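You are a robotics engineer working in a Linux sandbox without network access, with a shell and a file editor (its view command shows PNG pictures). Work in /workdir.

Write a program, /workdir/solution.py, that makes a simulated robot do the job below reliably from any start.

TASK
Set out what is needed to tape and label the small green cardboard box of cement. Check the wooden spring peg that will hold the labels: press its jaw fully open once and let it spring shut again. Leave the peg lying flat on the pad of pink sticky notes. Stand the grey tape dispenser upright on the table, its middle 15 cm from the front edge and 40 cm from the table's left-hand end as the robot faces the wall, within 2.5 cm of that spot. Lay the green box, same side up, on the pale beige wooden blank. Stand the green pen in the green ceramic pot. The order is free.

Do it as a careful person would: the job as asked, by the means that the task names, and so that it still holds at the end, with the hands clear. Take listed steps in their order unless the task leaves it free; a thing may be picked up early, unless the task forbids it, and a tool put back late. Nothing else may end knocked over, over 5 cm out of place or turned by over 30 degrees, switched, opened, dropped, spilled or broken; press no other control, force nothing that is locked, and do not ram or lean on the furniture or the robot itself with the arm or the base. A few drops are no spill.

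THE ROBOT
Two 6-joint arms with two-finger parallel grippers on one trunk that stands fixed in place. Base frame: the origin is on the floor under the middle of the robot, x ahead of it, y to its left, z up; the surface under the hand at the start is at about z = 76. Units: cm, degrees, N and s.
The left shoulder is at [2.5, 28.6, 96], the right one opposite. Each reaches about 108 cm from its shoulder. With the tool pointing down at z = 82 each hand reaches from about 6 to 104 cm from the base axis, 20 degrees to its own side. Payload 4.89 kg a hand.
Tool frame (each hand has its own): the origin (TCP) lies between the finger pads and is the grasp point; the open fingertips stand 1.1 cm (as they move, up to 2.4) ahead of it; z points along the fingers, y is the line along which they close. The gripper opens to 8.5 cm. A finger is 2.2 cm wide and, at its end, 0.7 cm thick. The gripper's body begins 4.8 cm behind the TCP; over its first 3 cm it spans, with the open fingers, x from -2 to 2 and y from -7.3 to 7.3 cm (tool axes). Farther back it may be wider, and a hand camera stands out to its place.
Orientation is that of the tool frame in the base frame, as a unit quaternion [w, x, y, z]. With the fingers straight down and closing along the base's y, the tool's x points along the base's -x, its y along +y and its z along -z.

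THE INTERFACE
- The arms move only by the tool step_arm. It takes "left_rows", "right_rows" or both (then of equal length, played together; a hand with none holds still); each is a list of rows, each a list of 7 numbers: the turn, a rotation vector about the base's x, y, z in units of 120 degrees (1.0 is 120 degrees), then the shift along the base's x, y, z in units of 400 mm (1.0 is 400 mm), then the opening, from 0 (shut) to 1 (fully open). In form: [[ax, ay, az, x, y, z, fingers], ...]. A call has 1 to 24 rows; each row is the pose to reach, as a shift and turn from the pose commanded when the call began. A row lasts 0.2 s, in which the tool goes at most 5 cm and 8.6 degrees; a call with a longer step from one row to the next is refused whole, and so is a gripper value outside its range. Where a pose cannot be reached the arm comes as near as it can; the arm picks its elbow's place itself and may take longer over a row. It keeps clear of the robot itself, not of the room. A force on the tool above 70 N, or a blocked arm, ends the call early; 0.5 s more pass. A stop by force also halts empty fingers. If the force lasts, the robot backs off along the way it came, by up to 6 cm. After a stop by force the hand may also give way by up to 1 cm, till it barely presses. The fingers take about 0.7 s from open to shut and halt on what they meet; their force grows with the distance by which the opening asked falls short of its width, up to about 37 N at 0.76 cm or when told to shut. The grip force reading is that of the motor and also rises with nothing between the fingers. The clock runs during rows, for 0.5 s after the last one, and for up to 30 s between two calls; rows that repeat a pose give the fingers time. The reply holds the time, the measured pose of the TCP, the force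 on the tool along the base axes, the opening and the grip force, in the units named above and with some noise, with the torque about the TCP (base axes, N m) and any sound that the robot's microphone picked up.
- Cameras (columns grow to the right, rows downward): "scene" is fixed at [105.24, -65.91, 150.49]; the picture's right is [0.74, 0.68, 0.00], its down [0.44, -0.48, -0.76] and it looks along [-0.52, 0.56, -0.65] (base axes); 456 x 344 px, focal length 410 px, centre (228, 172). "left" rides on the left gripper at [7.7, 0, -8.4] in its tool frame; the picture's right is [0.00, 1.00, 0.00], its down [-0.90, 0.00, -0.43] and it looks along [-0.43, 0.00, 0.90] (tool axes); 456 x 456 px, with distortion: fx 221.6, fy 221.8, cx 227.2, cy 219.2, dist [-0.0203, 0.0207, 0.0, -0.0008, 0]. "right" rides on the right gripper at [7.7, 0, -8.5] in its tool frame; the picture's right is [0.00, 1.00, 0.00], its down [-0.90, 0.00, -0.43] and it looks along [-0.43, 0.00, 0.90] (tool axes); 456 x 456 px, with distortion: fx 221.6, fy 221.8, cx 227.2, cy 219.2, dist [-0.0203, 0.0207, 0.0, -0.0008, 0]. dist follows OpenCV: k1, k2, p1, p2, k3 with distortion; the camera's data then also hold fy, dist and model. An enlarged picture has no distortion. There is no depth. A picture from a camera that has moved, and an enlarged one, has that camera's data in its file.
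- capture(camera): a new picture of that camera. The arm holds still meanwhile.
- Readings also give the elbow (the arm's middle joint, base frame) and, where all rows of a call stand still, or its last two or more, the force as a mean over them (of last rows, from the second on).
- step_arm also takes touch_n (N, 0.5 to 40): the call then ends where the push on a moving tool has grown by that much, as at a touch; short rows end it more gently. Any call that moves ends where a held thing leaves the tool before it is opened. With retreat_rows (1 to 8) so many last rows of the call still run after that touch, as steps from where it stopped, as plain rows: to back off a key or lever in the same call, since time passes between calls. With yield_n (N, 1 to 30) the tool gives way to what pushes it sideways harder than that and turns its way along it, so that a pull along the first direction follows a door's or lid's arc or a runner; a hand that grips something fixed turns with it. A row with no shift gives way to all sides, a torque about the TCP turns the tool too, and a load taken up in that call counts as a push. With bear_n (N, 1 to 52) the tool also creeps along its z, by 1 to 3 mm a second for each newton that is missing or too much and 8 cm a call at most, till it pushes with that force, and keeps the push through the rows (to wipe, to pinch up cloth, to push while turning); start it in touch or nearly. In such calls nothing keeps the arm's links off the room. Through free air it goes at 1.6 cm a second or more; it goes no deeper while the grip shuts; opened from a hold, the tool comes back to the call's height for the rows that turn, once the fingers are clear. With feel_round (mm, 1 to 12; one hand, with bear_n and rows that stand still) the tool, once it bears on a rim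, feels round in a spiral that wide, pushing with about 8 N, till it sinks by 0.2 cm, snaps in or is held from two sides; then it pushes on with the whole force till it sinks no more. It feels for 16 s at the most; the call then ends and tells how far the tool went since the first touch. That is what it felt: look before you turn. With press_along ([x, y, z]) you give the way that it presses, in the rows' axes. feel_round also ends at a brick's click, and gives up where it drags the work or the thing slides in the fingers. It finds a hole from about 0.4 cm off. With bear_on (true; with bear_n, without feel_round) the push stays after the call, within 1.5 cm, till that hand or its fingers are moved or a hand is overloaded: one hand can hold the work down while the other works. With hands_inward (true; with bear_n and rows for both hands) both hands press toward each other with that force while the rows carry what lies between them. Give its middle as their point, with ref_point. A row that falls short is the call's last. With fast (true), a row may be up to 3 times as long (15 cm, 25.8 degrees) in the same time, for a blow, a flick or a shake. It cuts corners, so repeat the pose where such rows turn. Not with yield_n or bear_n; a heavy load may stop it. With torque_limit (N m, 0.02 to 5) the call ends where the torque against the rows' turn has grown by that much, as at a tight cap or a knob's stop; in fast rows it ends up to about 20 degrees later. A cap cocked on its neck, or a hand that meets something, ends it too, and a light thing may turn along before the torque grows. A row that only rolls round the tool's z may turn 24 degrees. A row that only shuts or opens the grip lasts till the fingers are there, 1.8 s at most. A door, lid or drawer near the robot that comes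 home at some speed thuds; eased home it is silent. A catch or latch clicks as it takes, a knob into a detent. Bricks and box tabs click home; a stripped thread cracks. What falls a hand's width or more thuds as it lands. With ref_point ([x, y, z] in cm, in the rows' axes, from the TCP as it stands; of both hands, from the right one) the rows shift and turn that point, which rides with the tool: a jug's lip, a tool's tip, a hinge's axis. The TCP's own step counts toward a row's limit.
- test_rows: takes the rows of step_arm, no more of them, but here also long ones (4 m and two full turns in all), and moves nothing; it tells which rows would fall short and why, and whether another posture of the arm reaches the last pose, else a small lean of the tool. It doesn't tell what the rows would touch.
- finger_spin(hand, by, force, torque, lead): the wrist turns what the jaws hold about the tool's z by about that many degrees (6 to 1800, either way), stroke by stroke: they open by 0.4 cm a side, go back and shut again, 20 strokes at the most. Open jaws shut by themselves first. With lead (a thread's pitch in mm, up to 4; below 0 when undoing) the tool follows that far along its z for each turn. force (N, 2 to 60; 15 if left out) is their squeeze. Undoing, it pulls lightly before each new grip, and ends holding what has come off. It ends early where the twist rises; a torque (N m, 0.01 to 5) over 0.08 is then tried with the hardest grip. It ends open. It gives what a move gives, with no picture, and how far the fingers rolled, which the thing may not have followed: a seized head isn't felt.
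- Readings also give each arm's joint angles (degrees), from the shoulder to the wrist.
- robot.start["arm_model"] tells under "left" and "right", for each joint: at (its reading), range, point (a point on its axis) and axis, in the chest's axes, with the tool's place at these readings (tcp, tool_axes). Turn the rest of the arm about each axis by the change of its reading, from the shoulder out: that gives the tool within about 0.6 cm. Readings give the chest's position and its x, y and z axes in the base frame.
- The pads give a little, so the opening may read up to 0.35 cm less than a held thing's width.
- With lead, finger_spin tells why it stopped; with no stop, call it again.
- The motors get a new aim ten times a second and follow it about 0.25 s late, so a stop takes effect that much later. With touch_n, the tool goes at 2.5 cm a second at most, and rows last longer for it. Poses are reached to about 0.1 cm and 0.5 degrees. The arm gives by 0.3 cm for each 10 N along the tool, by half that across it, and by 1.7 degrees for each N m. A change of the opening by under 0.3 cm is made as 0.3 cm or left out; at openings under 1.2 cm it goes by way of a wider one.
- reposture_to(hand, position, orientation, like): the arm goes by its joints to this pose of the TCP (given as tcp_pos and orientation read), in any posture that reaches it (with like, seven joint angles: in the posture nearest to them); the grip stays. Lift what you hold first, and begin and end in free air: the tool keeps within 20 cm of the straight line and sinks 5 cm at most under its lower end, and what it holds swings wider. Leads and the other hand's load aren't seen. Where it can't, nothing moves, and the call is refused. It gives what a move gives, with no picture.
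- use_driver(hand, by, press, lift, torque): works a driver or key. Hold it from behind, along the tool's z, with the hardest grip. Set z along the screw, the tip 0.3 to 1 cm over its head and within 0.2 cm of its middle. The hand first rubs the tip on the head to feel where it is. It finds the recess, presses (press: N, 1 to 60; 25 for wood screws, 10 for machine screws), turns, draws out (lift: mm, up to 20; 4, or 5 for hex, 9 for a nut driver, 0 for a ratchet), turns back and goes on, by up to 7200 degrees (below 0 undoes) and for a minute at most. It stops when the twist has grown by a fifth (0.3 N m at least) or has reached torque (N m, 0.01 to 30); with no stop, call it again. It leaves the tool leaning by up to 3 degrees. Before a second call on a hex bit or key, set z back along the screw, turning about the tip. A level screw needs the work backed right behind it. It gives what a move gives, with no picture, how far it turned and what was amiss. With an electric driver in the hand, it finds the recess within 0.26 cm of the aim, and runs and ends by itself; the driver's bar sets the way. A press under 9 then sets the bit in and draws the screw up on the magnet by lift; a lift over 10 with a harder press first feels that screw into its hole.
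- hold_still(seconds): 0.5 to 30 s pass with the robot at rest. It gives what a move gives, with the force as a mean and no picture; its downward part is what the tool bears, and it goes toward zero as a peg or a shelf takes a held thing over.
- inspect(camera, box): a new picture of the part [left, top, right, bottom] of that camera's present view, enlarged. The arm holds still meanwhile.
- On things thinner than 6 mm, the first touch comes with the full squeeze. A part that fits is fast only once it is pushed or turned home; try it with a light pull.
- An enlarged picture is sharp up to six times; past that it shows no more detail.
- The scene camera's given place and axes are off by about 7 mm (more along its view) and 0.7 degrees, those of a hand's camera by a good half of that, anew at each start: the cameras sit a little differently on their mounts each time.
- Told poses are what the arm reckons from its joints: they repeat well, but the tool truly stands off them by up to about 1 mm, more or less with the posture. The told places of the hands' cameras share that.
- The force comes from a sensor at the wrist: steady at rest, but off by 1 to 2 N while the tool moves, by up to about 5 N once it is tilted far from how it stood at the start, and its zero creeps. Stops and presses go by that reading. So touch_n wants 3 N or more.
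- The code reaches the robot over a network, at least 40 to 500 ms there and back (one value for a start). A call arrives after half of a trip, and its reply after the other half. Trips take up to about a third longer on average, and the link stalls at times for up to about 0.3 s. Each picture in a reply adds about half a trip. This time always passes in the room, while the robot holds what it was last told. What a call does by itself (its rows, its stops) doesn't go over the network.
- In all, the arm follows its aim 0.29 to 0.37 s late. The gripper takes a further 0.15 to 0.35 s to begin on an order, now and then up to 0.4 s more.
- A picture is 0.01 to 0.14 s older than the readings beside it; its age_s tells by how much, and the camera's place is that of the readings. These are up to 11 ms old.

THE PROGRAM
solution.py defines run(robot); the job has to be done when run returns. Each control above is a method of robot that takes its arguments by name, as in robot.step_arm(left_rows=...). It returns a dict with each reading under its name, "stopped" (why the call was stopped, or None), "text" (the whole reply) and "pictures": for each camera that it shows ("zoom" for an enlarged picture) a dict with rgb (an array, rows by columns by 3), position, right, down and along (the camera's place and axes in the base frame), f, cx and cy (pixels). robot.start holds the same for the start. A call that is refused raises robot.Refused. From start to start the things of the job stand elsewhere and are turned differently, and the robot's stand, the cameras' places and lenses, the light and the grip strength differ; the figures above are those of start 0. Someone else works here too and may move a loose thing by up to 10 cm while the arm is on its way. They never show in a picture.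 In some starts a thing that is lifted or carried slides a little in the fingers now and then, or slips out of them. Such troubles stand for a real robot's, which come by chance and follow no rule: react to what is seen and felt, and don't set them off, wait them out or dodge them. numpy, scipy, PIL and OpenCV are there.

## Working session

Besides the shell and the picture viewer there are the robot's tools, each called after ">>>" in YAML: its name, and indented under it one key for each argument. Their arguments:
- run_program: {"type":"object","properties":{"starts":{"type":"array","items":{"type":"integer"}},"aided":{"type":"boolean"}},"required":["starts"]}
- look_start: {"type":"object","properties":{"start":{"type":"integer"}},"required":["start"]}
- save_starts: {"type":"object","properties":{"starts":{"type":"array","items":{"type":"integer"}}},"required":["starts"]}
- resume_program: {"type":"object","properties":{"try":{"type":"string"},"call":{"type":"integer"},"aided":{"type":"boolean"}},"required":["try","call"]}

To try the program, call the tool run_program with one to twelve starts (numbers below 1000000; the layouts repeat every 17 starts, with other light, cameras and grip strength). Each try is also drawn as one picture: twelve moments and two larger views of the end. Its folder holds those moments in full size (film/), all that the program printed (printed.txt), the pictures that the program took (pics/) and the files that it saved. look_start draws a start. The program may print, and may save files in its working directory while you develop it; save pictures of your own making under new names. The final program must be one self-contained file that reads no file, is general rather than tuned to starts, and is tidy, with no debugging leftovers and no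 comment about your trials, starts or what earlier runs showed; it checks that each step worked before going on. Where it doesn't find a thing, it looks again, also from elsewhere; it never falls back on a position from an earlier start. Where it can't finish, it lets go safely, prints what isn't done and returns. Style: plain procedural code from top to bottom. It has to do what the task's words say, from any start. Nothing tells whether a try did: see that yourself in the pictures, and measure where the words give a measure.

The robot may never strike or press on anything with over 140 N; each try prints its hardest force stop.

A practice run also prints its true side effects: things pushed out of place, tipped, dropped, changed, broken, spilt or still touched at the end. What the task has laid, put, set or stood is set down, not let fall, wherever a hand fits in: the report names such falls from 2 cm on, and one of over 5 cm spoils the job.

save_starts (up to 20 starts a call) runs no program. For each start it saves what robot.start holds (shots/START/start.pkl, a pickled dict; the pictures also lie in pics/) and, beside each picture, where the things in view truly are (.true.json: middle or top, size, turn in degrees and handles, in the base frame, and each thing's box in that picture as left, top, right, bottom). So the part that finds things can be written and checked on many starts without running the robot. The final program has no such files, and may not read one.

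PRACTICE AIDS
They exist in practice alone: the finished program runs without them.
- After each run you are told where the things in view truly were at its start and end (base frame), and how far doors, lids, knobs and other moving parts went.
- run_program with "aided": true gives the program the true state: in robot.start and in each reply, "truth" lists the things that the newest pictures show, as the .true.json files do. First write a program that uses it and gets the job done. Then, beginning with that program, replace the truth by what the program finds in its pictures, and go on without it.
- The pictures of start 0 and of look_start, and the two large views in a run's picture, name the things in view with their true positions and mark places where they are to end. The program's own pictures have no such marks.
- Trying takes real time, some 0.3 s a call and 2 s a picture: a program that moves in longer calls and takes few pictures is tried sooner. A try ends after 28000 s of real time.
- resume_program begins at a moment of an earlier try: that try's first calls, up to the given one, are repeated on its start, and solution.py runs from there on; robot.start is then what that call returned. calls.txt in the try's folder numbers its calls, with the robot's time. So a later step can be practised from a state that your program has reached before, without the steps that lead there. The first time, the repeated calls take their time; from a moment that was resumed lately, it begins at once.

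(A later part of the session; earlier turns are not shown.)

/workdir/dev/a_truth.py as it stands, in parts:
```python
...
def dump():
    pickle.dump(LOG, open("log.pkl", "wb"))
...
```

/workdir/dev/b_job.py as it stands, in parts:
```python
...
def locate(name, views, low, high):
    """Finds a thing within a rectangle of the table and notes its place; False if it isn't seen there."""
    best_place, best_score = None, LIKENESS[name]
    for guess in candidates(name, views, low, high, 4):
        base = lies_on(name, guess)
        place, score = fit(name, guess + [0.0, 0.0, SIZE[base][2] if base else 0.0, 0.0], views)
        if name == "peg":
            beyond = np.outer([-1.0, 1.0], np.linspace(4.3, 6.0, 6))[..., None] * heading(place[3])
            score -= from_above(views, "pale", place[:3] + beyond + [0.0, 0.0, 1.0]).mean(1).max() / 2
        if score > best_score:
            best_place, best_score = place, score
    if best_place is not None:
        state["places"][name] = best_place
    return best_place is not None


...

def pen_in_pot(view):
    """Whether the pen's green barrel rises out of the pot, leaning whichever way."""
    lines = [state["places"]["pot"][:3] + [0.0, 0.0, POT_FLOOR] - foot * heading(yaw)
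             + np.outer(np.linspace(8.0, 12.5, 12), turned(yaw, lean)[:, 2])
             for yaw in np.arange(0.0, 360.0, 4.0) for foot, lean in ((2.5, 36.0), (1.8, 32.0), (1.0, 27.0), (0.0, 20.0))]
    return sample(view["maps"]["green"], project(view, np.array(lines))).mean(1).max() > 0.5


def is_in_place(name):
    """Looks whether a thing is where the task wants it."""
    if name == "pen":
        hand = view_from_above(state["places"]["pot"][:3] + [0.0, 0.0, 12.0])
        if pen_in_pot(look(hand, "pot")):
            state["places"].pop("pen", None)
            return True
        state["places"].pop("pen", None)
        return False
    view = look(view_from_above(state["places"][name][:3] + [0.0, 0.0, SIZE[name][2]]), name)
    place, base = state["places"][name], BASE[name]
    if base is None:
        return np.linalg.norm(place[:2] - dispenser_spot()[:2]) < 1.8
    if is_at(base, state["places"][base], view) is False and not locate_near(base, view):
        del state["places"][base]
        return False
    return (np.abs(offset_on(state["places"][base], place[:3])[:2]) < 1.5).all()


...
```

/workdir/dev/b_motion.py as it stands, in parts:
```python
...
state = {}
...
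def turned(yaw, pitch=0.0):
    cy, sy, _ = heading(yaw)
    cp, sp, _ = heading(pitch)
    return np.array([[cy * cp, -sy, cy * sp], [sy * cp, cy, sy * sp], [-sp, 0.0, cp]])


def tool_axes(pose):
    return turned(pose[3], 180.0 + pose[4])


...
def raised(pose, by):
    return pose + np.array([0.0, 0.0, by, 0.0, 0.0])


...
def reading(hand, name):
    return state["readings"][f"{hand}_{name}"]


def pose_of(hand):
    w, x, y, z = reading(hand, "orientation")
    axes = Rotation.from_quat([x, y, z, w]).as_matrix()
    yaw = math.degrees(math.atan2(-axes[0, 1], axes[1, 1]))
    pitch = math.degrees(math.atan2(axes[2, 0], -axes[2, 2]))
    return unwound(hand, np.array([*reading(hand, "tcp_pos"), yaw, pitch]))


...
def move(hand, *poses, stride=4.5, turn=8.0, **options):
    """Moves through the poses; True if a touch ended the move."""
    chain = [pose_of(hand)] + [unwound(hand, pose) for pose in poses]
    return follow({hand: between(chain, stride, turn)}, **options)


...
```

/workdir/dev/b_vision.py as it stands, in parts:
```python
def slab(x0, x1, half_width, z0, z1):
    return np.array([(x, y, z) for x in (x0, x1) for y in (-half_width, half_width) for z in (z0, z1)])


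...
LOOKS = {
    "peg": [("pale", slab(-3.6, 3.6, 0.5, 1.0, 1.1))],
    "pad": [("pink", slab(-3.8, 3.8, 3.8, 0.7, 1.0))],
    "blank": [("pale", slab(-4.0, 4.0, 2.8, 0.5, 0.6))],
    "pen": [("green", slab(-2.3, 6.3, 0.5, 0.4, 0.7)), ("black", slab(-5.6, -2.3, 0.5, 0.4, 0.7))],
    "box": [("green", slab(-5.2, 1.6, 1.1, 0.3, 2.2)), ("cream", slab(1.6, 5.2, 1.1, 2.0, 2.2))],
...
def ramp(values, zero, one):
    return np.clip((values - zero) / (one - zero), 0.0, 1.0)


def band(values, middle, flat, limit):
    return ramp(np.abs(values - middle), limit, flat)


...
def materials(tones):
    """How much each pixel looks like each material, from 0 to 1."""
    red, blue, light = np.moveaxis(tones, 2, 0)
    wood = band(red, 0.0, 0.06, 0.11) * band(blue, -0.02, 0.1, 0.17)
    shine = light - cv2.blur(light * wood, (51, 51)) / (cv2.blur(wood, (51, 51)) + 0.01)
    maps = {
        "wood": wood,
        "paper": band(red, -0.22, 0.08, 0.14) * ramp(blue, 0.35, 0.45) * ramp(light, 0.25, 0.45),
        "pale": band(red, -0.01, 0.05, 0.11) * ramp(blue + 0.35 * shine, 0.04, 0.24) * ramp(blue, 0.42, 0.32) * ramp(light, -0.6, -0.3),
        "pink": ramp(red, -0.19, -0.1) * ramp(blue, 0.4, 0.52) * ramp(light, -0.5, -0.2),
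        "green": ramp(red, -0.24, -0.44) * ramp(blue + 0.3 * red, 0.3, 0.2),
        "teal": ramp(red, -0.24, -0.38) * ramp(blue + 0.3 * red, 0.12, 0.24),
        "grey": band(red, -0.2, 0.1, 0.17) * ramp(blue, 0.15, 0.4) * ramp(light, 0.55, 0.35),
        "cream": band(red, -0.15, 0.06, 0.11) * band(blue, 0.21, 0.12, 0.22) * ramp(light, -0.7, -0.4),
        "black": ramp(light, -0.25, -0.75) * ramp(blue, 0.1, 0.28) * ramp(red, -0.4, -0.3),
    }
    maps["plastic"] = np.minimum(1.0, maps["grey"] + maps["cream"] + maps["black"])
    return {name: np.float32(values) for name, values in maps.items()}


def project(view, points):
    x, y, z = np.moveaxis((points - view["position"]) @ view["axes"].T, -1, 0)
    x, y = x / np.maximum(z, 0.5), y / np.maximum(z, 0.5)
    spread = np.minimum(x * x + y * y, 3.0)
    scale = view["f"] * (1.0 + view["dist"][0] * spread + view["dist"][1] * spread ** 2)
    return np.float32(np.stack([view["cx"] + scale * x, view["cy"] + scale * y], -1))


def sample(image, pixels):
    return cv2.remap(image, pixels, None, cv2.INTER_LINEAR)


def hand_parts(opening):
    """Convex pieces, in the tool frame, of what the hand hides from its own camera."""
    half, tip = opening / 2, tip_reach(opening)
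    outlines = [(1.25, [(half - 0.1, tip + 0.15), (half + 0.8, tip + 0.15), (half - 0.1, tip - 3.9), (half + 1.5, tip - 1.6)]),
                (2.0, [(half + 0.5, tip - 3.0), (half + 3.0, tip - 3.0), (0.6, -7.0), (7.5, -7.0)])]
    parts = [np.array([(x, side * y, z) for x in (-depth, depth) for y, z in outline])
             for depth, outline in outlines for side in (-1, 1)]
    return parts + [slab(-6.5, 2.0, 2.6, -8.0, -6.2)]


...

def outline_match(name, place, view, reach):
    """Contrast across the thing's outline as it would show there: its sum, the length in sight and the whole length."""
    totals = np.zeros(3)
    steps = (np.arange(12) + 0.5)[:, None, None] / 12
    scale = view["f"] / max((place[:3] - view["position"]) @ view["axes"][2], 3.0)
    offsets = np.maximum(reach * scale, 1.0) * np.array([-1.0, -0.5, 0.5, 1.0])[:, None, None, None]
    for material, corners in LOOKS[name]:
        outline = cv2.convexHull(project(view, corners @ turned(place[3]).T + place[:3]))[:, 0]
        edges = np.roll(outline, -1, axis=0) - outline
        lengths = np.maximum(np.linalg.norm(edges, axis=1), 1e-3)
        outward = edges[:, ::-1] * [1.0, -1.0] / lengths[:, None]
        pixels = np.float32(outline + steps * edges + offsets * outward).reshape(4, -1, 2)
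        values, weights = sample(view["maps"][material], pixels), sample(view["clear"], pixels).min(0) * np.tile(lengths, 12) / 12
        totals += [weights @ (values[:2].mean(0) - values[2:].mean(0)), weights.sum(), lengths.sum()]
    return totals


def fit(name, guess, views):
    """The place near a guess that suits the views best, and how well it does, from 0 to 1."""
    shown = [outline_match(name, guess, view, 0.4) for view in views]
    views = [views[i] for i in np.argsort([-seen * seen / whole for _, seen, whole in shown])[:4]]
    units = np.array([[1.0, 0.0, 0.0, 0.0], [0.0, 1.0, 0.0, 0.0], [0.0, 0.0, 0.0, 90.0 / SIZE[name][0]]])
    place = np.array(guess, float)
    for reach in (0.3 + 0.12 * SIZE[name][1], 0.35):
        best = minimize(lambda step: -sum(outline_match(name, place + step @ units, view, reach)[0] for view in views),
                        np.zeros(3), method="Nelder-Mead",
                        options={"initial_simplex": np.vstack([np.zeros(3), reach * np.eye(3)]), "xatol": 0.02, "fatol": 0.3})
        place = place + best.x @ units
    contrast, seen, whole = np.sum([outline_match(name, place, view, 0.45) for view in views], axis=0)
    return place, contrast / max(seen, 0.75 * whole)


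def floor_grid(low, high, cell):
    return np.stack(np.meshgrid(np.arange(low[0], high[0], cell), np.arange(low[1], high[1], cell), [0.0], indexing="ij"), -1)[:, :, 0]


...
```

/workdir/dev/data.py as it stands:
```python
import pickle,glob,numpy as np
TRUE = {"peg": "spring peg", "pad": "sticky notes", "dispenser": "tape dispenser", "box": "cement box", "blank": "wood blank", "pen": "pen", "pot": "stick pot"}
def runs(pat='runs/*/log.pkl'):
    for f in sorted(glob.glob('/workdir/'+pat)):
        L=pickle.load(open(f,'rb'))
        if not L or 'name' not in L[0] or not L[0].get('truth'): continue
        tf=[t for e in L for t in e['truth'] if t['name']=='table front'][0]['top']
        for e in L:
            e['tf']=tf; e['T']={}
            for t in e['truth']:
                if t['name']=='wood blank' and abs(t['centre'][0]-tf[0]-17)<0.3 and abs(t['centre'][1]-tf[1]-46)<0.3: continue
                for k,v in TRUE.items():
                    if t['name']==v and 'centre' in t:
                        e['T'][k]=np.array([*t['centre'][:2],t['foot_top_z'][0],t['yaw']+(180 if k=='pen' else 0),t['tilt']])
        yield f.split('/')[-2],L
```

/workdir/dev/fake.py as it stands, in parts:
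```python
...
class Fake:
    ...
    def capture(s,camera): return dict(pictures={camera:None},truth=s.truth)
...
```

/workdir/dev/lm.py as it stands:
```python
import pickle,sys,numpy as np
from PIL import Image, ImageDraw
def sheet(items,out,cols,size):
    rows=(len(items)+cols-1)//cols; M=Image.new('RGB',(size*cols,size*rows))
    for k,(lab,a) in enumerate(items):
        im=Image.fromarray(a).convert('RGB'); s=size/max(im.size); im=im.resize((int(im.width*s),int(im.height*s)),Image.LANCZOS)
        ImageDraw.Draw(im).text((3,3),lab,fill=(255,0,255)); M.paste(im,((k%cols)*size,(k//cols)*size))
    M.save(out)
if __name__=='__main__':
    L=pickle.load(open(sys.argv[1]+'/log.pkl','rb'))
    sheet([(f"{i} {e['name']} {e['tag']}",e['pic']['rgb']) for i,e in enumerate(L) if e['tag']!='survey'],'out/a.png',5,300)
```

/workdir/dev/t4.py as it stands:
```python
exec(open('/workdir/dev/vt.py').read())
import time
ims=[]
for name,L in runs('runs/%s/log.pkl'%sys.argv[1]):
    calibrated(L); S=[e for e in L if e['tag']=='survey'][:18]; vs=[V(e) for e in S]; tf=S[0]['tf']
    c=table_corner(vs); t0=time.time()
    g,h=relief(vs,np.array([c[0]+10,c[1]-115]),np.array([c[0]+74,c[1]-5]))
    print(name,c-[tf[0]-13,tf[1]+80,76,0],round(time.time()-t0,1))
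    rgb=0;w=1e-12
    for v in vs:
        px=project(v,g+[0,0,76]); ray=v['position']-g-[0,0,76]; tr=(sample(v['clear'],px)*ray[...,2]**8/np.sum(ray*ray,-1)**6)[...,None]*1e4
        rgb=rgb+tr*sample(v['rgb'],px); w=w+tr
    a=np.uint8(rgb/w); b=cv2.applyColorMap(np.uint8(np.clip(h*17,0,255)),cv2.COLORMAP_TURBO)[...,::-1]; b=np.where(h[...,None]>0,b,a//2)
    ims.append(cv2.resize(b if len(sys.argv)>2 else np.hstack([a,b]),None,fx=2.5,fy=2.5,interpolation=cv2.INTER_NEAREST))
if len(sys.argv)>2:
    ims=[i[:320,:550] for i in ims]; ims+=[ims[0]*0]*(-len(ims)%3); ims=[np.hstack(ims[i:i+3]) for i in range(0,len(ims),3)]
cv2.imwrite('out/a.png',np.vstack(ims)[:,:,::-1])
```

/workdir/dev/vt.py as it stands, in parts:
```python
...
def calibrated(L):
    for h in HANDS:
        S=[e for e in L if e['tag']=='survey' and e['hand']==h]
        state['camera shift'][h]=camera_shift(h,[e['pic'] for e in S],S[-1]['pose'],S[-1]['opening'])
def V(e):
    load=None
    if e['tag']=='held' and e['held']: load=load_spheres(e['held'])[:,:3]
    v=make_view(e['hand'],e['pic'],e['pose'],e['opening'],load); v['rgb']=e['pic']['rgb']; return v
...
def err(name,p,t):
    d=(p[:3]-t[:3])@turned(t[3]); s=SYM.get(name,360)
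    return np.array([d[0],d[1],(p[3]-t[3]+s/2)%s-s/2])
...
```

View /workdir/out/a.png

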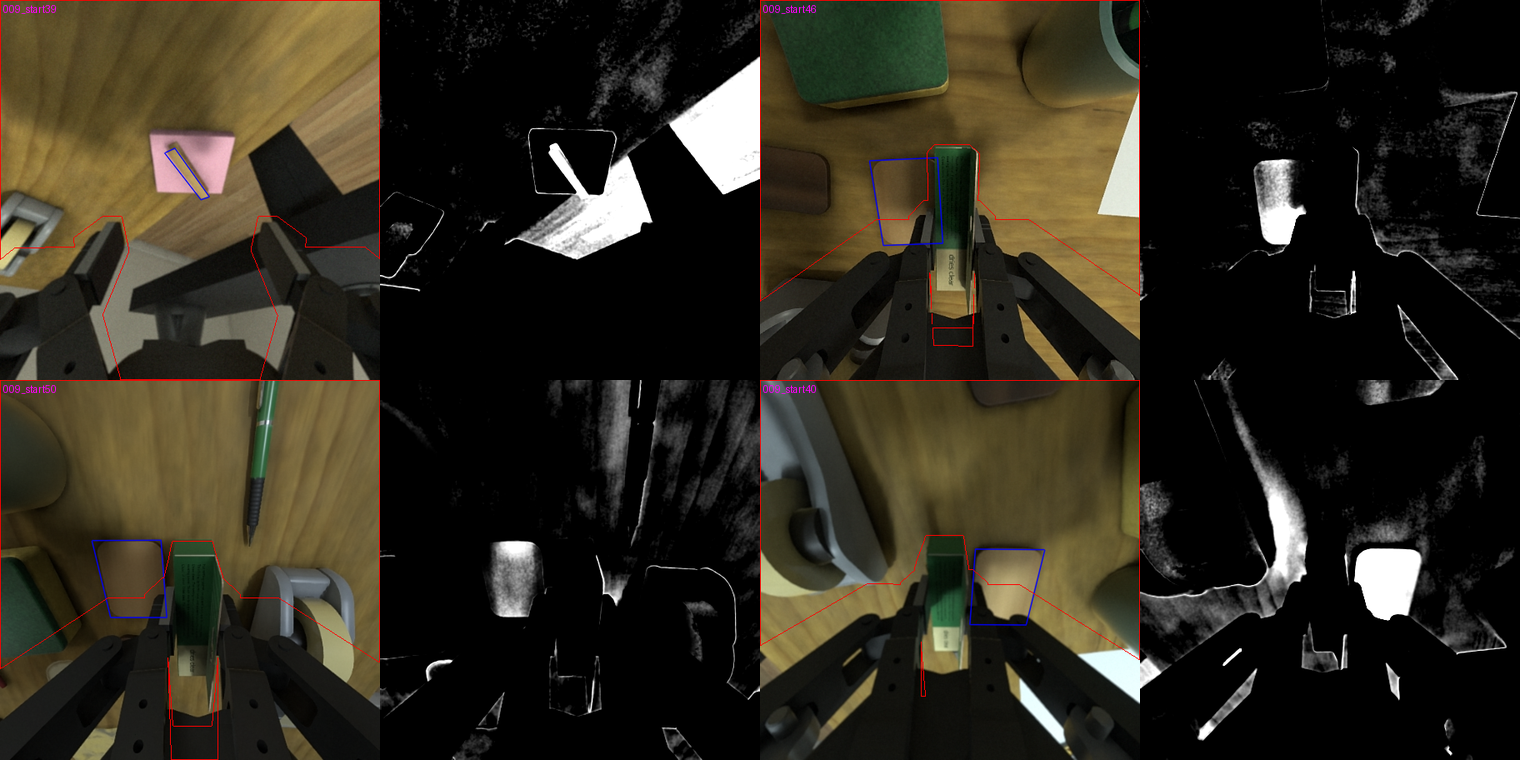

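```bash
cd /workdir; cat > dev/t6.py <<'E'
exec(open('/workdir/dev/vt.py').read())
import pickle
P=[];N=[];tags=[]
for name,L in runs('runs/00[789]*/log.pkl'):
    calibrated(L)
    for e in L[::1]:
        if e['tag'] in('zoom','pressed') or (e['tag']=='survey' and np.random.rand()<.7): continue
        v=V(e); T=e['T']; red,blue,light=np.moveaxis(v['tones'],2,0); w=v['maps']['wood']*v['clear']
        loc=lambda a:a-cv2.blur(a*w,(61,61))/(cv2.blur(w,(61,61))+.01)
        F=np.dstack([red,blue,light,loc(red),loc(blue),loc(light)])
        for k,hx,hy,z in(('blank',3.3,2.2,.6),('peg',3.1,.2,1.1)):
            if k not in T or T[k][2]>76.3 or T[k][4]>3 or (k=='blank' and 'box' in T and np.linalg.norm(T['box'][:2]-T[k][:2])<4): continue
            t=T[k]
            if np.linalg.norm(t[:3]-v['position'])>50: continue
            r=np.random.uniform(-1,1,(60,2)); pin=np.c_[r*[hx,hy],np.full(60,z)]
            r=np.random.uniform(-1,1,(200,2))*[hx+4,hy+4]; r=r[(np.abs(r)>[hx+1.8,hy+1.8]).any(1)][:60]; pout=np.c_[r,np.zeros(len(r))]
            for pts,dst in((pin,P),(pout,N)):
                px=project(v,(pts@turned(t[3]).T+t[:3])[None]); ok=sample(v['clear'],px)[0]>.99
                f=np.dstack([sample(np.ascontiguousarray(F[...,i]),px) for i in range(6)])[0][ok]
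                f=f[(np.abs(f[:,0])<.15)&(f[:,1]<.45)]
                if len(f)>15: dst.append((f,k,e['tag'],name))
pickle.dump((P,N),open('out/pn.pkl','wb'))
E
python dev/t6.py; python - <<'E'
import pickle,numpy as np
np.set_printoptions(precision=2,suppress=True,linewidth=200)
P,N=pickle.load(open('/workdir/out/pn.pkl','rb'))
for k in('blank','peg'):
    a=np.vstack([p[0] for p in P if p[1]==k])
    for lo,hi in((-2,-.5),(-.5,-.25),(-.25,0),(0,.25),(.25,1)):
        m=a[(a[:,2]>lo)&(a[:,2]<=hi)]
        if len(m): print(k,lo,len(m),np.median(m,0),m.std(0))
a=np.vstack([p[0] for p in N])
for lo,hi in((-2,-.5),(-.5,-.25),(-.25,0),(0,.25),(.25,1)):
    m=a[(a[:,2]>lo)&(a[:,2]<=hi)]; print('wood',lo,len(m),np.median(m,0),(np.percentile(m,84,axis=0)-np.percentile(m,16,axis=0))/2)
from scipy.optimize import minimize
p=np.vstack([p[0] for p in P]); p=p[p[:,2]>-.9]; a=a[(np.abs(a[:,0])<.08)&(a[:,1]<.2)]
for idx in([0,1,2,3,4,5],[0,1,5],[0,1,2,5],[1,5],[0,4,5]):
    f=lambda w:np.logaddexp(0,-(p[:,idx]@w[1:]+w[0])).mean()+2*np.logaddexp(0,a[:,idx]@w[1:]+w[0]).mean()
    r=minimize(f,np.zeros(len(idx)+1)); print(idx,r.x,round(r.fun,3))
E
```

```text
blank -2 86 [-0.08  0.33 -1.35 -0.07  0.31 -1.09] [0.06 0.12 0.31 0.04 0.14 0.45]
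blank -0.5 93 [ 0.05  0.11 -0.31  0.01  0.06  0.14] [0.02 0.03 0.07 0.01 0.05 0.11]
blank -0.25 734 [ 0.02  0.15 -0.09  0.    0.14  0.25] [0.02 0.02 0.06 0.02 0.05 0.14]
blank 0 1561 [0.01 0.15 0.16 0.   0.14 0.28] [0.02 0.03 0.07 0.02 0.03 0.13]
blank 0.25 2604 [-0.01  0.18  0.34 -0.02  0.16  0.35] [0.01 0.03 0.07 0.01 0.03 0.1 ]
peg -2 205 [ 0.03  0.09 -0.73  0.01  0.1  -0.2 ] [0.03 0.09 0.21 0.04 0.1  0.29]
peg -0.5 281 [ 0.02  0.14 -0.31  0.    0.15  0.17] [0.01 0.03 0.06 0.01 0.03 0.13]
peg -0.25 847 [ 0.01  0.17 -0.08 -0.    0.17  0.23] [0.02 0.04 0.07 0.01 0.03 0.13]
peg 0 1868 [ 0.    0.18  0.12 -0.01  0.17  0.33] [0.02 0.03 0.07 0.01 0.02 0.12]
peg 0.25 2221 [-0.02  0.21  0.35 -0.02  0.18  0.34] [0.01 0.03 0.07 0.01 0.02 0.13]
wood -2 487 [ 0.01 -0.06 -0.69  0.   -0.01 -0.16] [0.04 0.11 0.29 0.02 0.09 0.39]
wood -0.5 1122 [ 0.   -0.02 -0.34 -0.    0.   -0.02] [0.02 0.06 0.08 0.01 0.03 0.09]
wood -0.25 3267 [ 0.    0.   -0.09 -0.    0.    0.  ] [0.01 0.04 0.08 0.01 0.03 0.06]
wood 0 3913 [-0.    0.01  0.09 -0.   -0.    0.05] [0.01 0.04 0.07 0.01 0.02 0.05]
wood 0.25 264 [-0.02  0.02  0.29 -0.01  0.    0.12] [0.02 0.05 0.05 0.01 0.04 0.07]
[0, 1, 2, 3, 4, 5] [ -9.47 144.39  65.17  -2.51 -43.8   14.26  10.42] 0.063
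[0, 1, 5] [ -9.11 127.18  78.37   8.34] 0.071
[0, 1, 2, 5] [ -9.74 114.64  78.95  -4.77  13.97] 0.065
[1, 5] [-7.28 63.57  8.08] 0.169
[0, 4, 5] [-7.01 97.99 69.9  11.41] 0.105
```

```bash
cd /workdir; awk '{print substr($0,1,170)}' runs/009_start50/calls.txt | sed -n '84,100p'; python - <<'E'
exec(open('/workdir/dev/vt.py').read())
for name,L in runs('runs/009_start50/log.pkl'):
    for e in L:
        if 100<e['clock']<140 and 'dispenser' in e['T']: print(e['clock'],e['tag'],e['T']['dispenser'],e['places'].get('dispenser'))
E
```

```text
84 99.8 s capture
85 101.5 s step_arm
86 103.0 s step_arm
87 104.2 s step_arm
88 104.2 s capture
89 106.2 s step_arm
90 106.2 s capture
91 109.3 s step_arm
92 111.4 s step_arm
93 114.0 s step_arm
94 114.9 s step_arm
95 115.6 s step_arm
96 116.6 s step_arm
97 117.8 s step_arm
98 119.7 s step_arm
99 121.5 s step_arm
100 122.7 s step_arm
104.2 hover [ 44.3   8.1  76.  -90.    0. ] [44.17  8.59 76.   90.34]
106.2 low [ 44.3   8.1  76.  -90.    0. ] [44.24  8.23 76.   89.99]
122.7 hover [ 45.3  26.9  76.  -90.    0. ] [45.3  30.36 76.   90.32]
123.9 hover [ 45.3  26.9  76.  -90.    0. ] [45.29 27.33 76.   90.22]
125.9 low [ 45.3  26.9  76.  -90.    0. ] [45.25 27.03 76.   90.18]
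```

```bash
cd /workdir; cat dev/b_motion.py dev/b_plan.py dev/b_vision.py > solution.py; cat >> solution.py <<'E'
def run(robot):
    np.set_printoptions(suppress=True, precision=2)
    state.update({"robot": robot, "readings": robot.start, "opening": {"left": 8.5, "right": 0.0}})
    def rep(tag):
        r = robot.capture(camera="right"); p = pose_of("right")
        for t in r["truth"]:
            if t["name"] == "tape dispenser":
                print(tag, p, (np.array(t["centre"]) - p[:3]) @ tool_axes(p), t["tilt"], np.array(reading("right", "contact_force")), np.array(reading("right", "moment")), reading("right", "grip_width"))
    rep("gripped")
    p = pose_of("right")
    try:
        move("right", raised(p, 2.0), stride=3.0); rep("up")
        move("right", np.array([44.8, 19, 81.2, 90, 0]), stride=3.0); rep("half")
        move("right", np.array([45.4, 30.3, 81.2, 90, 0]), stride=3.0); rep("end")
        state["readings"] = robot.hold_still(seconds=2); rep("held")
    except Setback as e:
        print(e); rep("lost")
E
```

```text
(no output)
```

>>> resume_program:
  try: "009_start50"
  call: 92
  aided: true

```text
start 50: the program ran to its end; ended at 120 s after 9 calls; force stops 0; side effects: shelf tape dispenser is still touched; picture: runs/010_start50/film.png
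truly, at the start (base frame, cm): peg jaw middle [54.2, -14.9, 76.9], turned to -0.0 degrees (shut 0.0, open 14.0); spring peg middle [54.1, -15.5, 76.3], turned 83.0 degrees; sticky notes middle [44.3, -18.9, 76.5], turned 179.0 degrees; tape dispenser middle [44.3, 8.1, 79.6], turned -90.0 degrees; table front top [43.0, -10.0, 76.0], turned -90.0 degrees; pen middle [50.8, 13.9, 76.5], turned 94.0 degrees; stick pot middle [67.4, 15.4, 79.7], turned 91.0 degrees; cement box middle [62.2, 6.2, 78.3], turned 25.0 degrees; wood blank middle [60.0, 25.0, 76.3], turned -87.0 degrees; wood blank middle [60.0, 36.0, 76.3], turned -94.0 degrees; cement box flap middle [57.4, 4.0, 77.1], turned to -0.0 degrees (shut 0.0, open 150.0); spoon brooch middle [72.7, -11.8, 77.0], turned -90.0 degrees; epoxy resin bottle cap middle [83.1, -19.8, 87.1], turned -88.0 degrees; paper sheet middle [73.0, -10.2, 76.0], its own corners [[59.1, 7.5, 76.0], [59.1, -28.0, 76.0], [87.0, -28.0, 76.0], [87.0, 7.5, 76.0]], 100% lying open; crystal cluster middle [72.4, -4.0, 76.5], turned -90.0 degrees; sponge middle [70.0, 27.0, 77.6]
truly, at the end (base frame, cm): peg jaw middle [44.4, -18.3, 77.9], turned to -0.0 degrees (shut 0.0, open 14.0); spring peg middle [44.1, -18.8, 77.3], turned 59.0 degrees; sticky notes middle [44.3, -18.9, 76.5], turned 179.0 degrees; tape dispenser middle [45.4, 26.6, 79.6], turned -90.0 degrees; table front top [43.0, -10.0, 76.0], turned -90.0 degrees; pen middle [50.8, 13.9, 76.5], turned 94.0 degrees; stick pot middle [67.4, 15.4, 79.7], turned 91.0 degrees; cement box middle [62.2, 6.2, 78.3], turned 25.0 degrees; wood blank middle [60.0, 25.0, 76.3], turned -87.0 degrees; wood blank middle [60.0, 36.0, 76.3], turned -94.0 degrees; sponge middle [70.0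, 27.0, 77.6]; glue brush middle [78.5, 33.0, 76.5], turned -82.0 degrees; polishing cloth middle [66.0, 59.0, 76.1], its own corners [[58.2, 65.3, 76.1], [59.6, 51.5, 76.1], [73.4, 53.1, 76.1], [71.8, 66.8, 76.1]], 96% lying open; pliers middle [79.8, 56.8, 76.8], turned -85.0 degrees; crystal cluster middle [72.4, -4.0, 76.5], turned -90.0 degrees; magnifying glass middle [89.0, 38.0, 76.9], turned -86.0 degrees
truly, parts that move: peg jaw turns from 0 (shut) to 14 (open) degrees: -0 at the start, -0 to 14 on the way, -0 at the end; cement box flap turns from 0 (shut) to 150 (open) degrees: -0 at the start, -0 to -0 on the way, -0 at the end
gripped [44.26  8.19 79.22 89.84  0.08] [ 0.09 -0.04 -0.38] 0 [-1.  -1.2  0.9] [0.41 0.06 0.05] 5.8
up [44.24  8.19 81.21 89.84  0.16] [ 0.09 -0.06 -0.39] 0 [ 0.1  0.  -6.3] [0.02 0.01 0.  ] 5.8
half [44.77 18.97 81.34 89.84  0.08] [ 3.67 -0.04  1.75] 0 [ 0.9 -5.7  2.5] [-0.16  0.31  0.05] 5.8
end [45.38 30.25 81.31 90.    0.49] [ 3.64 -0.02  1.74] 0 [ 0.6 -6.8  5.5] [-0.02  0.1   0.08] 5.8
held [45.39 30.26 81.32 90.    0.41] [ 3.65 -0.01  1.75] 0 [-0.3 -7.   6.2] [-0.08  0.    0.03] 5.8
```

```bash
cd /workdir; python - <<'E'
s=open('dev/b_vision.py').read()
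s=s.replace('''"pale": band(red, -0.01, 0.05, 0.11) * ramp(blue + 0.35 * shine, 0.04, 0.24) * ramp(blue, 0.42, 0.32) * ramp(light, -0.6, -0.3),''',
'''"pale": ramp(1.5 * red + blue + 0.12 * shine, 0.06, 0.18) * band(red, 0.0, 0.08, 0.13) * ramp(blue, 0.4, 0.3) * ramp(shine, -0.4, -0.1),''')
s=s.replace('''(2.0, [(half + 0.5, tip - 3.0), (half + 3.0, tip - 3.0), (0.6, -7.0), (7.5, -7.0)])]''','''(1.7, [(half + 0.3, tip - 3.7), (half + 2.4, tip - 4.1), (0.6, -7.0), (7.0, -7.2)])]''')
open('dev/b_vision.py','w').write(s)
E
cat > dev/t7.py <<'E'
exec(open('/workdir/dev/vt.py').read())
src=open('/workdir/dev/b_job.py').read(); exec(src.replace('.mean(1).max() > 0.5','.mean(1).max()'))
items=[]; seen=set()
for name,L in runs('runs/00[89]*/log.pkl'):
    calibrated(L); o=[]; b=[]
    for e in L:
        if e['tag']=='check' and e['name']=='pot':
            v=V(e); state['places']={'pot':fit('pot',e['T']['pot'][:4],[v])[0]}; s=pen_in_pot(v); o.append(round(float(s),2))
            if s<0.7: items.append((f'{name} {s:.2f}',v['rgb']))
        if e['tag']=='hover' and e['name']=='box' and 'pot' in e['T'] and e['T'].get('pen',[0]*5)[4]<5:
            v=V(e); state['places']={'pot':e['T']['pot'][:4]}; b.append(round(float(pen_in_pot(v)),2))
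        if e['tag']=='held' and e['name']=='blank':
            v=V(e); p,s=fit('blank',e['places']['blank'],[v]); print('   blank',err('blank',p,e['T']['blank']),round(s,2),end='')
        k=round(e['opening']/1.5)
        if k not in seen:
            seen.add(k); v=V(e); im=v['rgb'].copy(); cs,_=cv2.findContours(np.uint8(v['clear']),cv2.RETR_LIST,cv2.CHAIN_APPROX_NONE); cv2.drawContours(im,cs,-1,(255,0,0),1); items.append((str(e['opening']),im))
    print(name,o,'empty',b)
sheet(items[:10],'out/a.png',5,300)
E
python dev/t7.py
```

```text
   blank [-0.07 -0.07 -1.64] 0.73008_start38 [1.0] empty [0.0]
   blank [0.   0.   0.15] 0.65009_start34 [1.0] empty [0.47]
   blank [ 0.14 -0.38  0.54] 0.71009_start39 [1.0, 0.21] empty [0.05]
   blank [ 0.06  0.02 -1.16] 0.63   blank [ 0.08 -0.23 -0.8 ] 0.69009_start40 [1.0] empty [0.99, 0.0]
   blank [ 0.21  0.09 -2.43] 0.55009_start42 [1.0] empty [0.76]
   blank [ 0.11  0.47 -0.23] 0.73009_start44 [1.0] empty [0.49]
   blank [-0.06  0.02  1.54] 0.6   blank [ 0.05  0.14 -0.14] 0.51   blank [-0.24  0.18 -0.29] 0.61009_start46 [] empty []
   blank [ 0.05 -0.23 -0.14] 0.7009_start48 [1.0] empty [0.16]
   blank [-0.09 -0.16  1.08] 0.59   blank [-0.07 -0.25 -0.17] 0.74009_start50 [0.99] empty [0.08, 0.24]
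```

View /workdir/out/a.png

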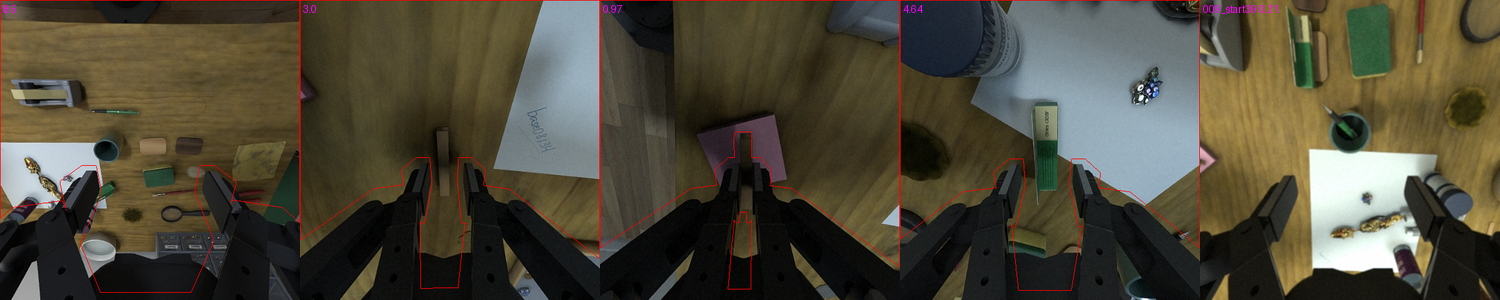

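```bash
cd /workdir; python - <<'E'
s=open('dev/b_vision.py').read()
s=s.replace("slab(-6.5, 2.0, 2.6, -8.0, -6.2)","slab(-6.5, 2.0, 3.0, -7.5, -5.2)")
s=s.replace('''def outline_match(name, place, view, reach):
    """Contrast across the thing's outline as it would show there: its sum, the length in sight and the whole length."""''','''def outline_match(parts, place, view, reach):
    """Contrast across a thing's outline as it would show at a place: its sum, the length in sight and the whole length."""''')
s=s.replace('''    for material, corners in LOOKS[name]:
        outline = cv2.convexHull(project(view, corners @ turned(place[3]).T + place[:3]))[:, 0]''','''    for material, corners in parts:
        outline = cv2.convexHull(project(view, corners @ turned(place[3]).T + place[:3]))[:, 0]''')
i=s.index("def fit("); j=s.index("def floor_grid")
s=s[:i]+'''def fit(parts, guess, views):
    """The place near a guess that suits the views best, and how well it does, from 0 to 1."""
    shown = [outline_match(parts, guess, view, 0.4) for view in views]
    views = [views[i] for i in np.argsort([-seen * seen / whole for _, seen, whole in shown])[:5]]
    length, width, _ = np.ptp(np.vstack([corners for _, corners in parts]), axis=0)
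    units = np.array([[1.0, 0.0, 0.0, 0.0], [0.0, 1.0, 0.0, 0.0], [0.0, 0.0, 0.0, 90.0 / length]])
    place = np.array(guess, float)
    for reach in (0.3 + 0.12 * width, 0.35):
        best = minimize(lambda step: -sum(outline_match(parts, place + step @ units, view, reach)[0] for view in views),
                        np.zeros(3), method="Nelder-Mead",
                        options={"initial_simplex": np.vstack([np.zeros(3), reach * np.eye(3)]), "xatol": 0.02, "fatol": 0.3})
        place = place + best.x @ units
    contrast, seen, whole = np.sum([outline_match(parts, place, view, 0.45) for view in views], axis=0)
    return place, contrast / max(seen, 0.75 * whole)


'''+s[j:]
open('dev/b_vision.py','w').write(s)
s=open('dev/b_job.py').read()
i=s.index("def pen_in_pot"); j=s.index("def is_in_place")
s=s[:i]+'''def pen_in_pot(view):
    """Whether the pen is seen leaning in the pot, either end up."""
    pot, scores = state["places"]["pot"], []
    for pitch in (-56.0, 124.0):
        parts = [(material, (corners - [0.0, 0.0, 0.55]) @ turned(0.0, pitch).T + [1.4, 0.0, 6.35]) for material, corners in LOOKS["pen"]]
        guess = max((np.array([*pot[:3], yaw]) for yaw in range(0, 360, 6)), key=lambda place: outline_match(parts, place, view, 0.5)[0])
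        place, score = fit(parts, guess, [view])
        scores.append(score * (np.linalg.norm(place[:2] - pot[:2]) < 2.0))
    return max(scores) > 0.33


'''+s[j:]
s=s.replace("fit(name, ","fit(LOOKS[name], ").replace("outline_match(name, ","outline_match(LOOKS[name], ")
open('dev/b_job.py','w').write(s)
s=open('dev/vt.py').read()
s+='''
_fit,_om=fit,outline_match
def fit(k,*a): return _fit(LOOKS[k] if isinstance(k,str) else k,*a)
def outline_match(k,*a): return _om(LOOKS[k] if isinstance(k,str) else k,*a)
'''
open('dev/vt.py','w').write(s)
s=open('dev/t7.py').read().replace("'.mean(1).max() > 0.5','.mean(1).max()'","'max(scores) > 0.33','max(scores)'").replace("if s<0.7","if s<0.4").replace("if e['tag']=='held' and","if 0 and").replace("if k not in seen","if 0").replace("sheet(items[:10]","if items: sheet(items[:10]")
open('dev/t7.py','w').write(s)
E
python dev/t7.py; python dev/t4.py '00[89]*' b
```

```text
008_start38 [0.63] empty [0.0]
009_start34 [0.39] empty [0.24]
009_start39 [0.38, 0.23] empty [0.1]
009_start40 [0.34] empty [0.28, 0.0]
009_start42 [0.6] empty [0.18]
009_start44 [0.45] empty [0.08]
009_start46 [] empty []
009_start48 [0.42] empty [0.04]
009_start50 [0.42] empty [0.11, 0.07]
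008_start38 [-0.1 -0.1  0.   0. ] 1.4
009_start34 [-0.1 -0.1  0.  -0. ] 1.3
009_start39 [-0.63 -0.53  0.    0.63] 1.3
009_start40 [ 0.3 -0.1  0.  -0. ] 1.4
009_start42 [ 0.3 -0.1  0.  -0. ] 1.3
009_start44 [ 0.3 -0.5  0.   0. ] 1.3
009_start46 [-0.1 -0.1  0.   0. ] 1.3
009_start48 [ 0.1 -0.3  0.  -0. ] 1.3
009_start50 [-0.1  0.3  0.  -0. ] 1.3
```

View /workdir/out/a.png

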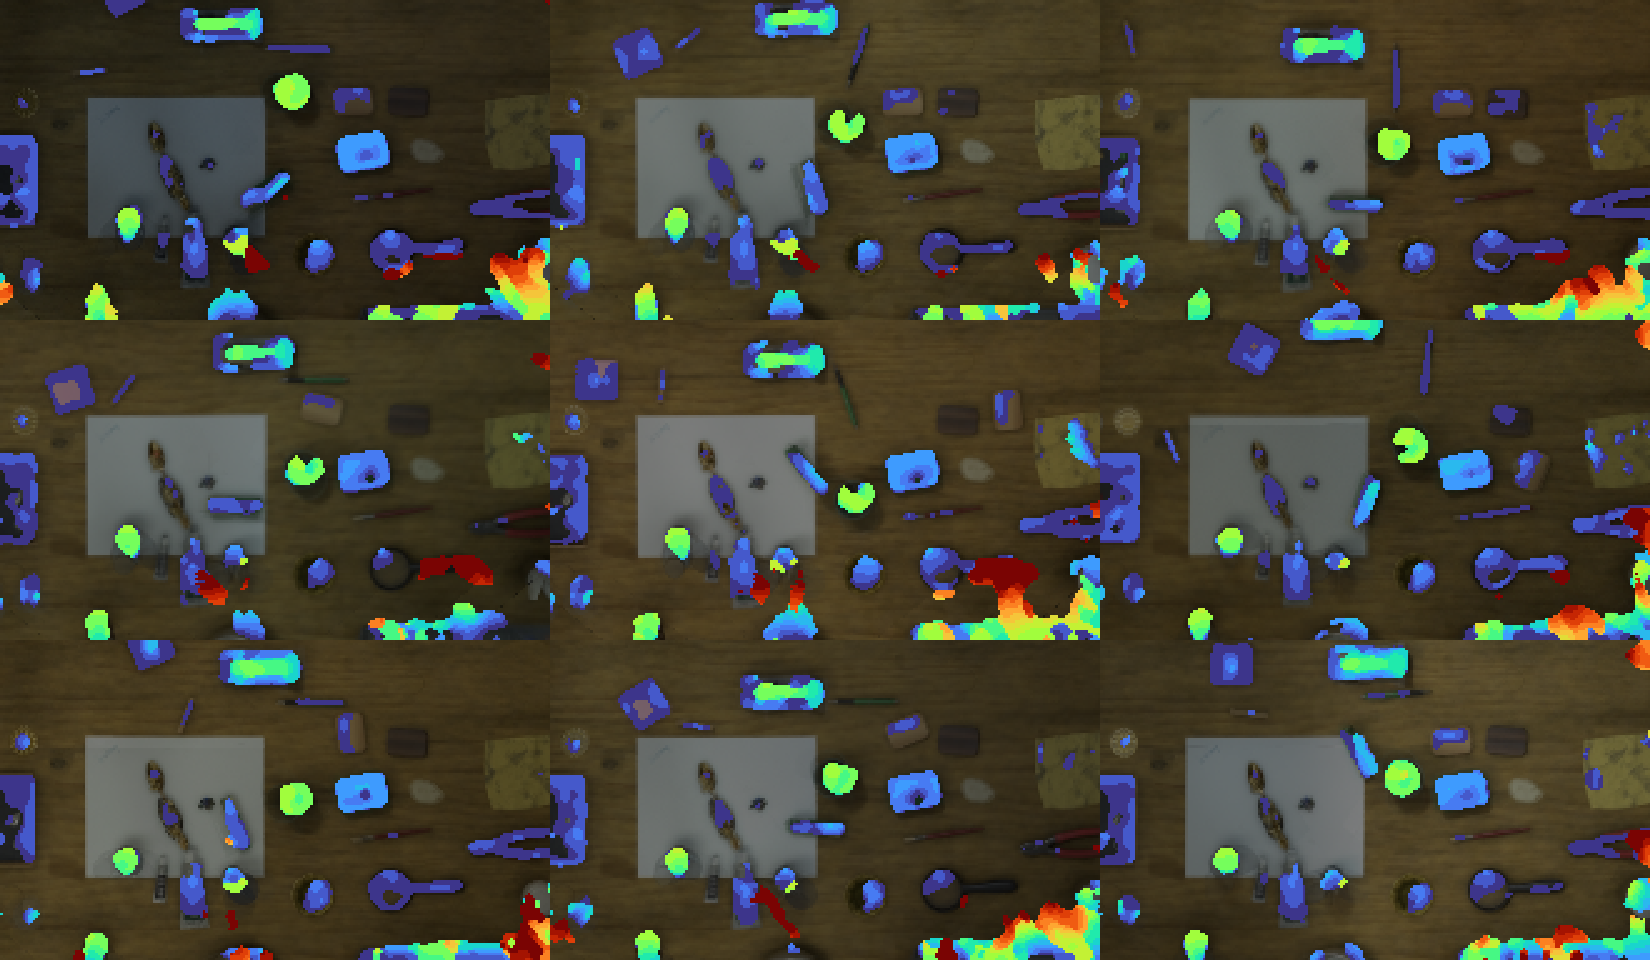

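```bash
cd /workdir; python - <<'E'
exec(open('/workdir/dev/vt.py').read())
items=[]
for name,L in runs('runs/009*/log.pkl'):
    calibrated(L)
    for e in L:
        if e['tag']=='check' and e['name']=='pot':
            v=V(e); u=project(v,e['T']['pot'][:3]+[0,0,8]).astype(int); sl=np.s_[max(0,u[1]-70):u[1]+70,u[0]-70:u[0]+70]
            items.append((name,np.vstack([v['rgb'][sl],np.uint8(np.dstack([v['maps']['black'],v['maps']['green'],v['maps']['teal']])*255)[sl]])))
cv2.imwrite('out/a.png',cv2.resize(np.hstack([i[1] for i in items]),None,fx=1.4,fy=1.4)[...,::-1])
for name,L in runs('runs/009_start34/log.pkl'):
    T={}
    for e in L:
        for t in e['truth']:
            if 'size' in t and len(t['size'])==3 and t['size'][2]>2.5: T[t['name']]=(t['centre'],t['size'])
    print(T)
E
```

```text
{'tape dispenser': ([55.3, 19.9, 79.6], [15.0, 5.8, 7.2]), 'stick pot': ([73.9, 4.0, 79.7], [6.6, 6.6, 7.5]), 'cement box': ([70.0, 15.0, 78.9], [10.4, 2.2, 4.6]), 'epoxy resin bottle': ([93.1, -29.8, 81.8], [4.9, 4.9, 11.6]), 'white glue jar': ([97.0, -8.7, 80.1], [5.0, 5.0, 8.2]), 'craft glue tube': ([99.5, -16.8, 77.1], [5.8, 3.9, 15.4])}
```

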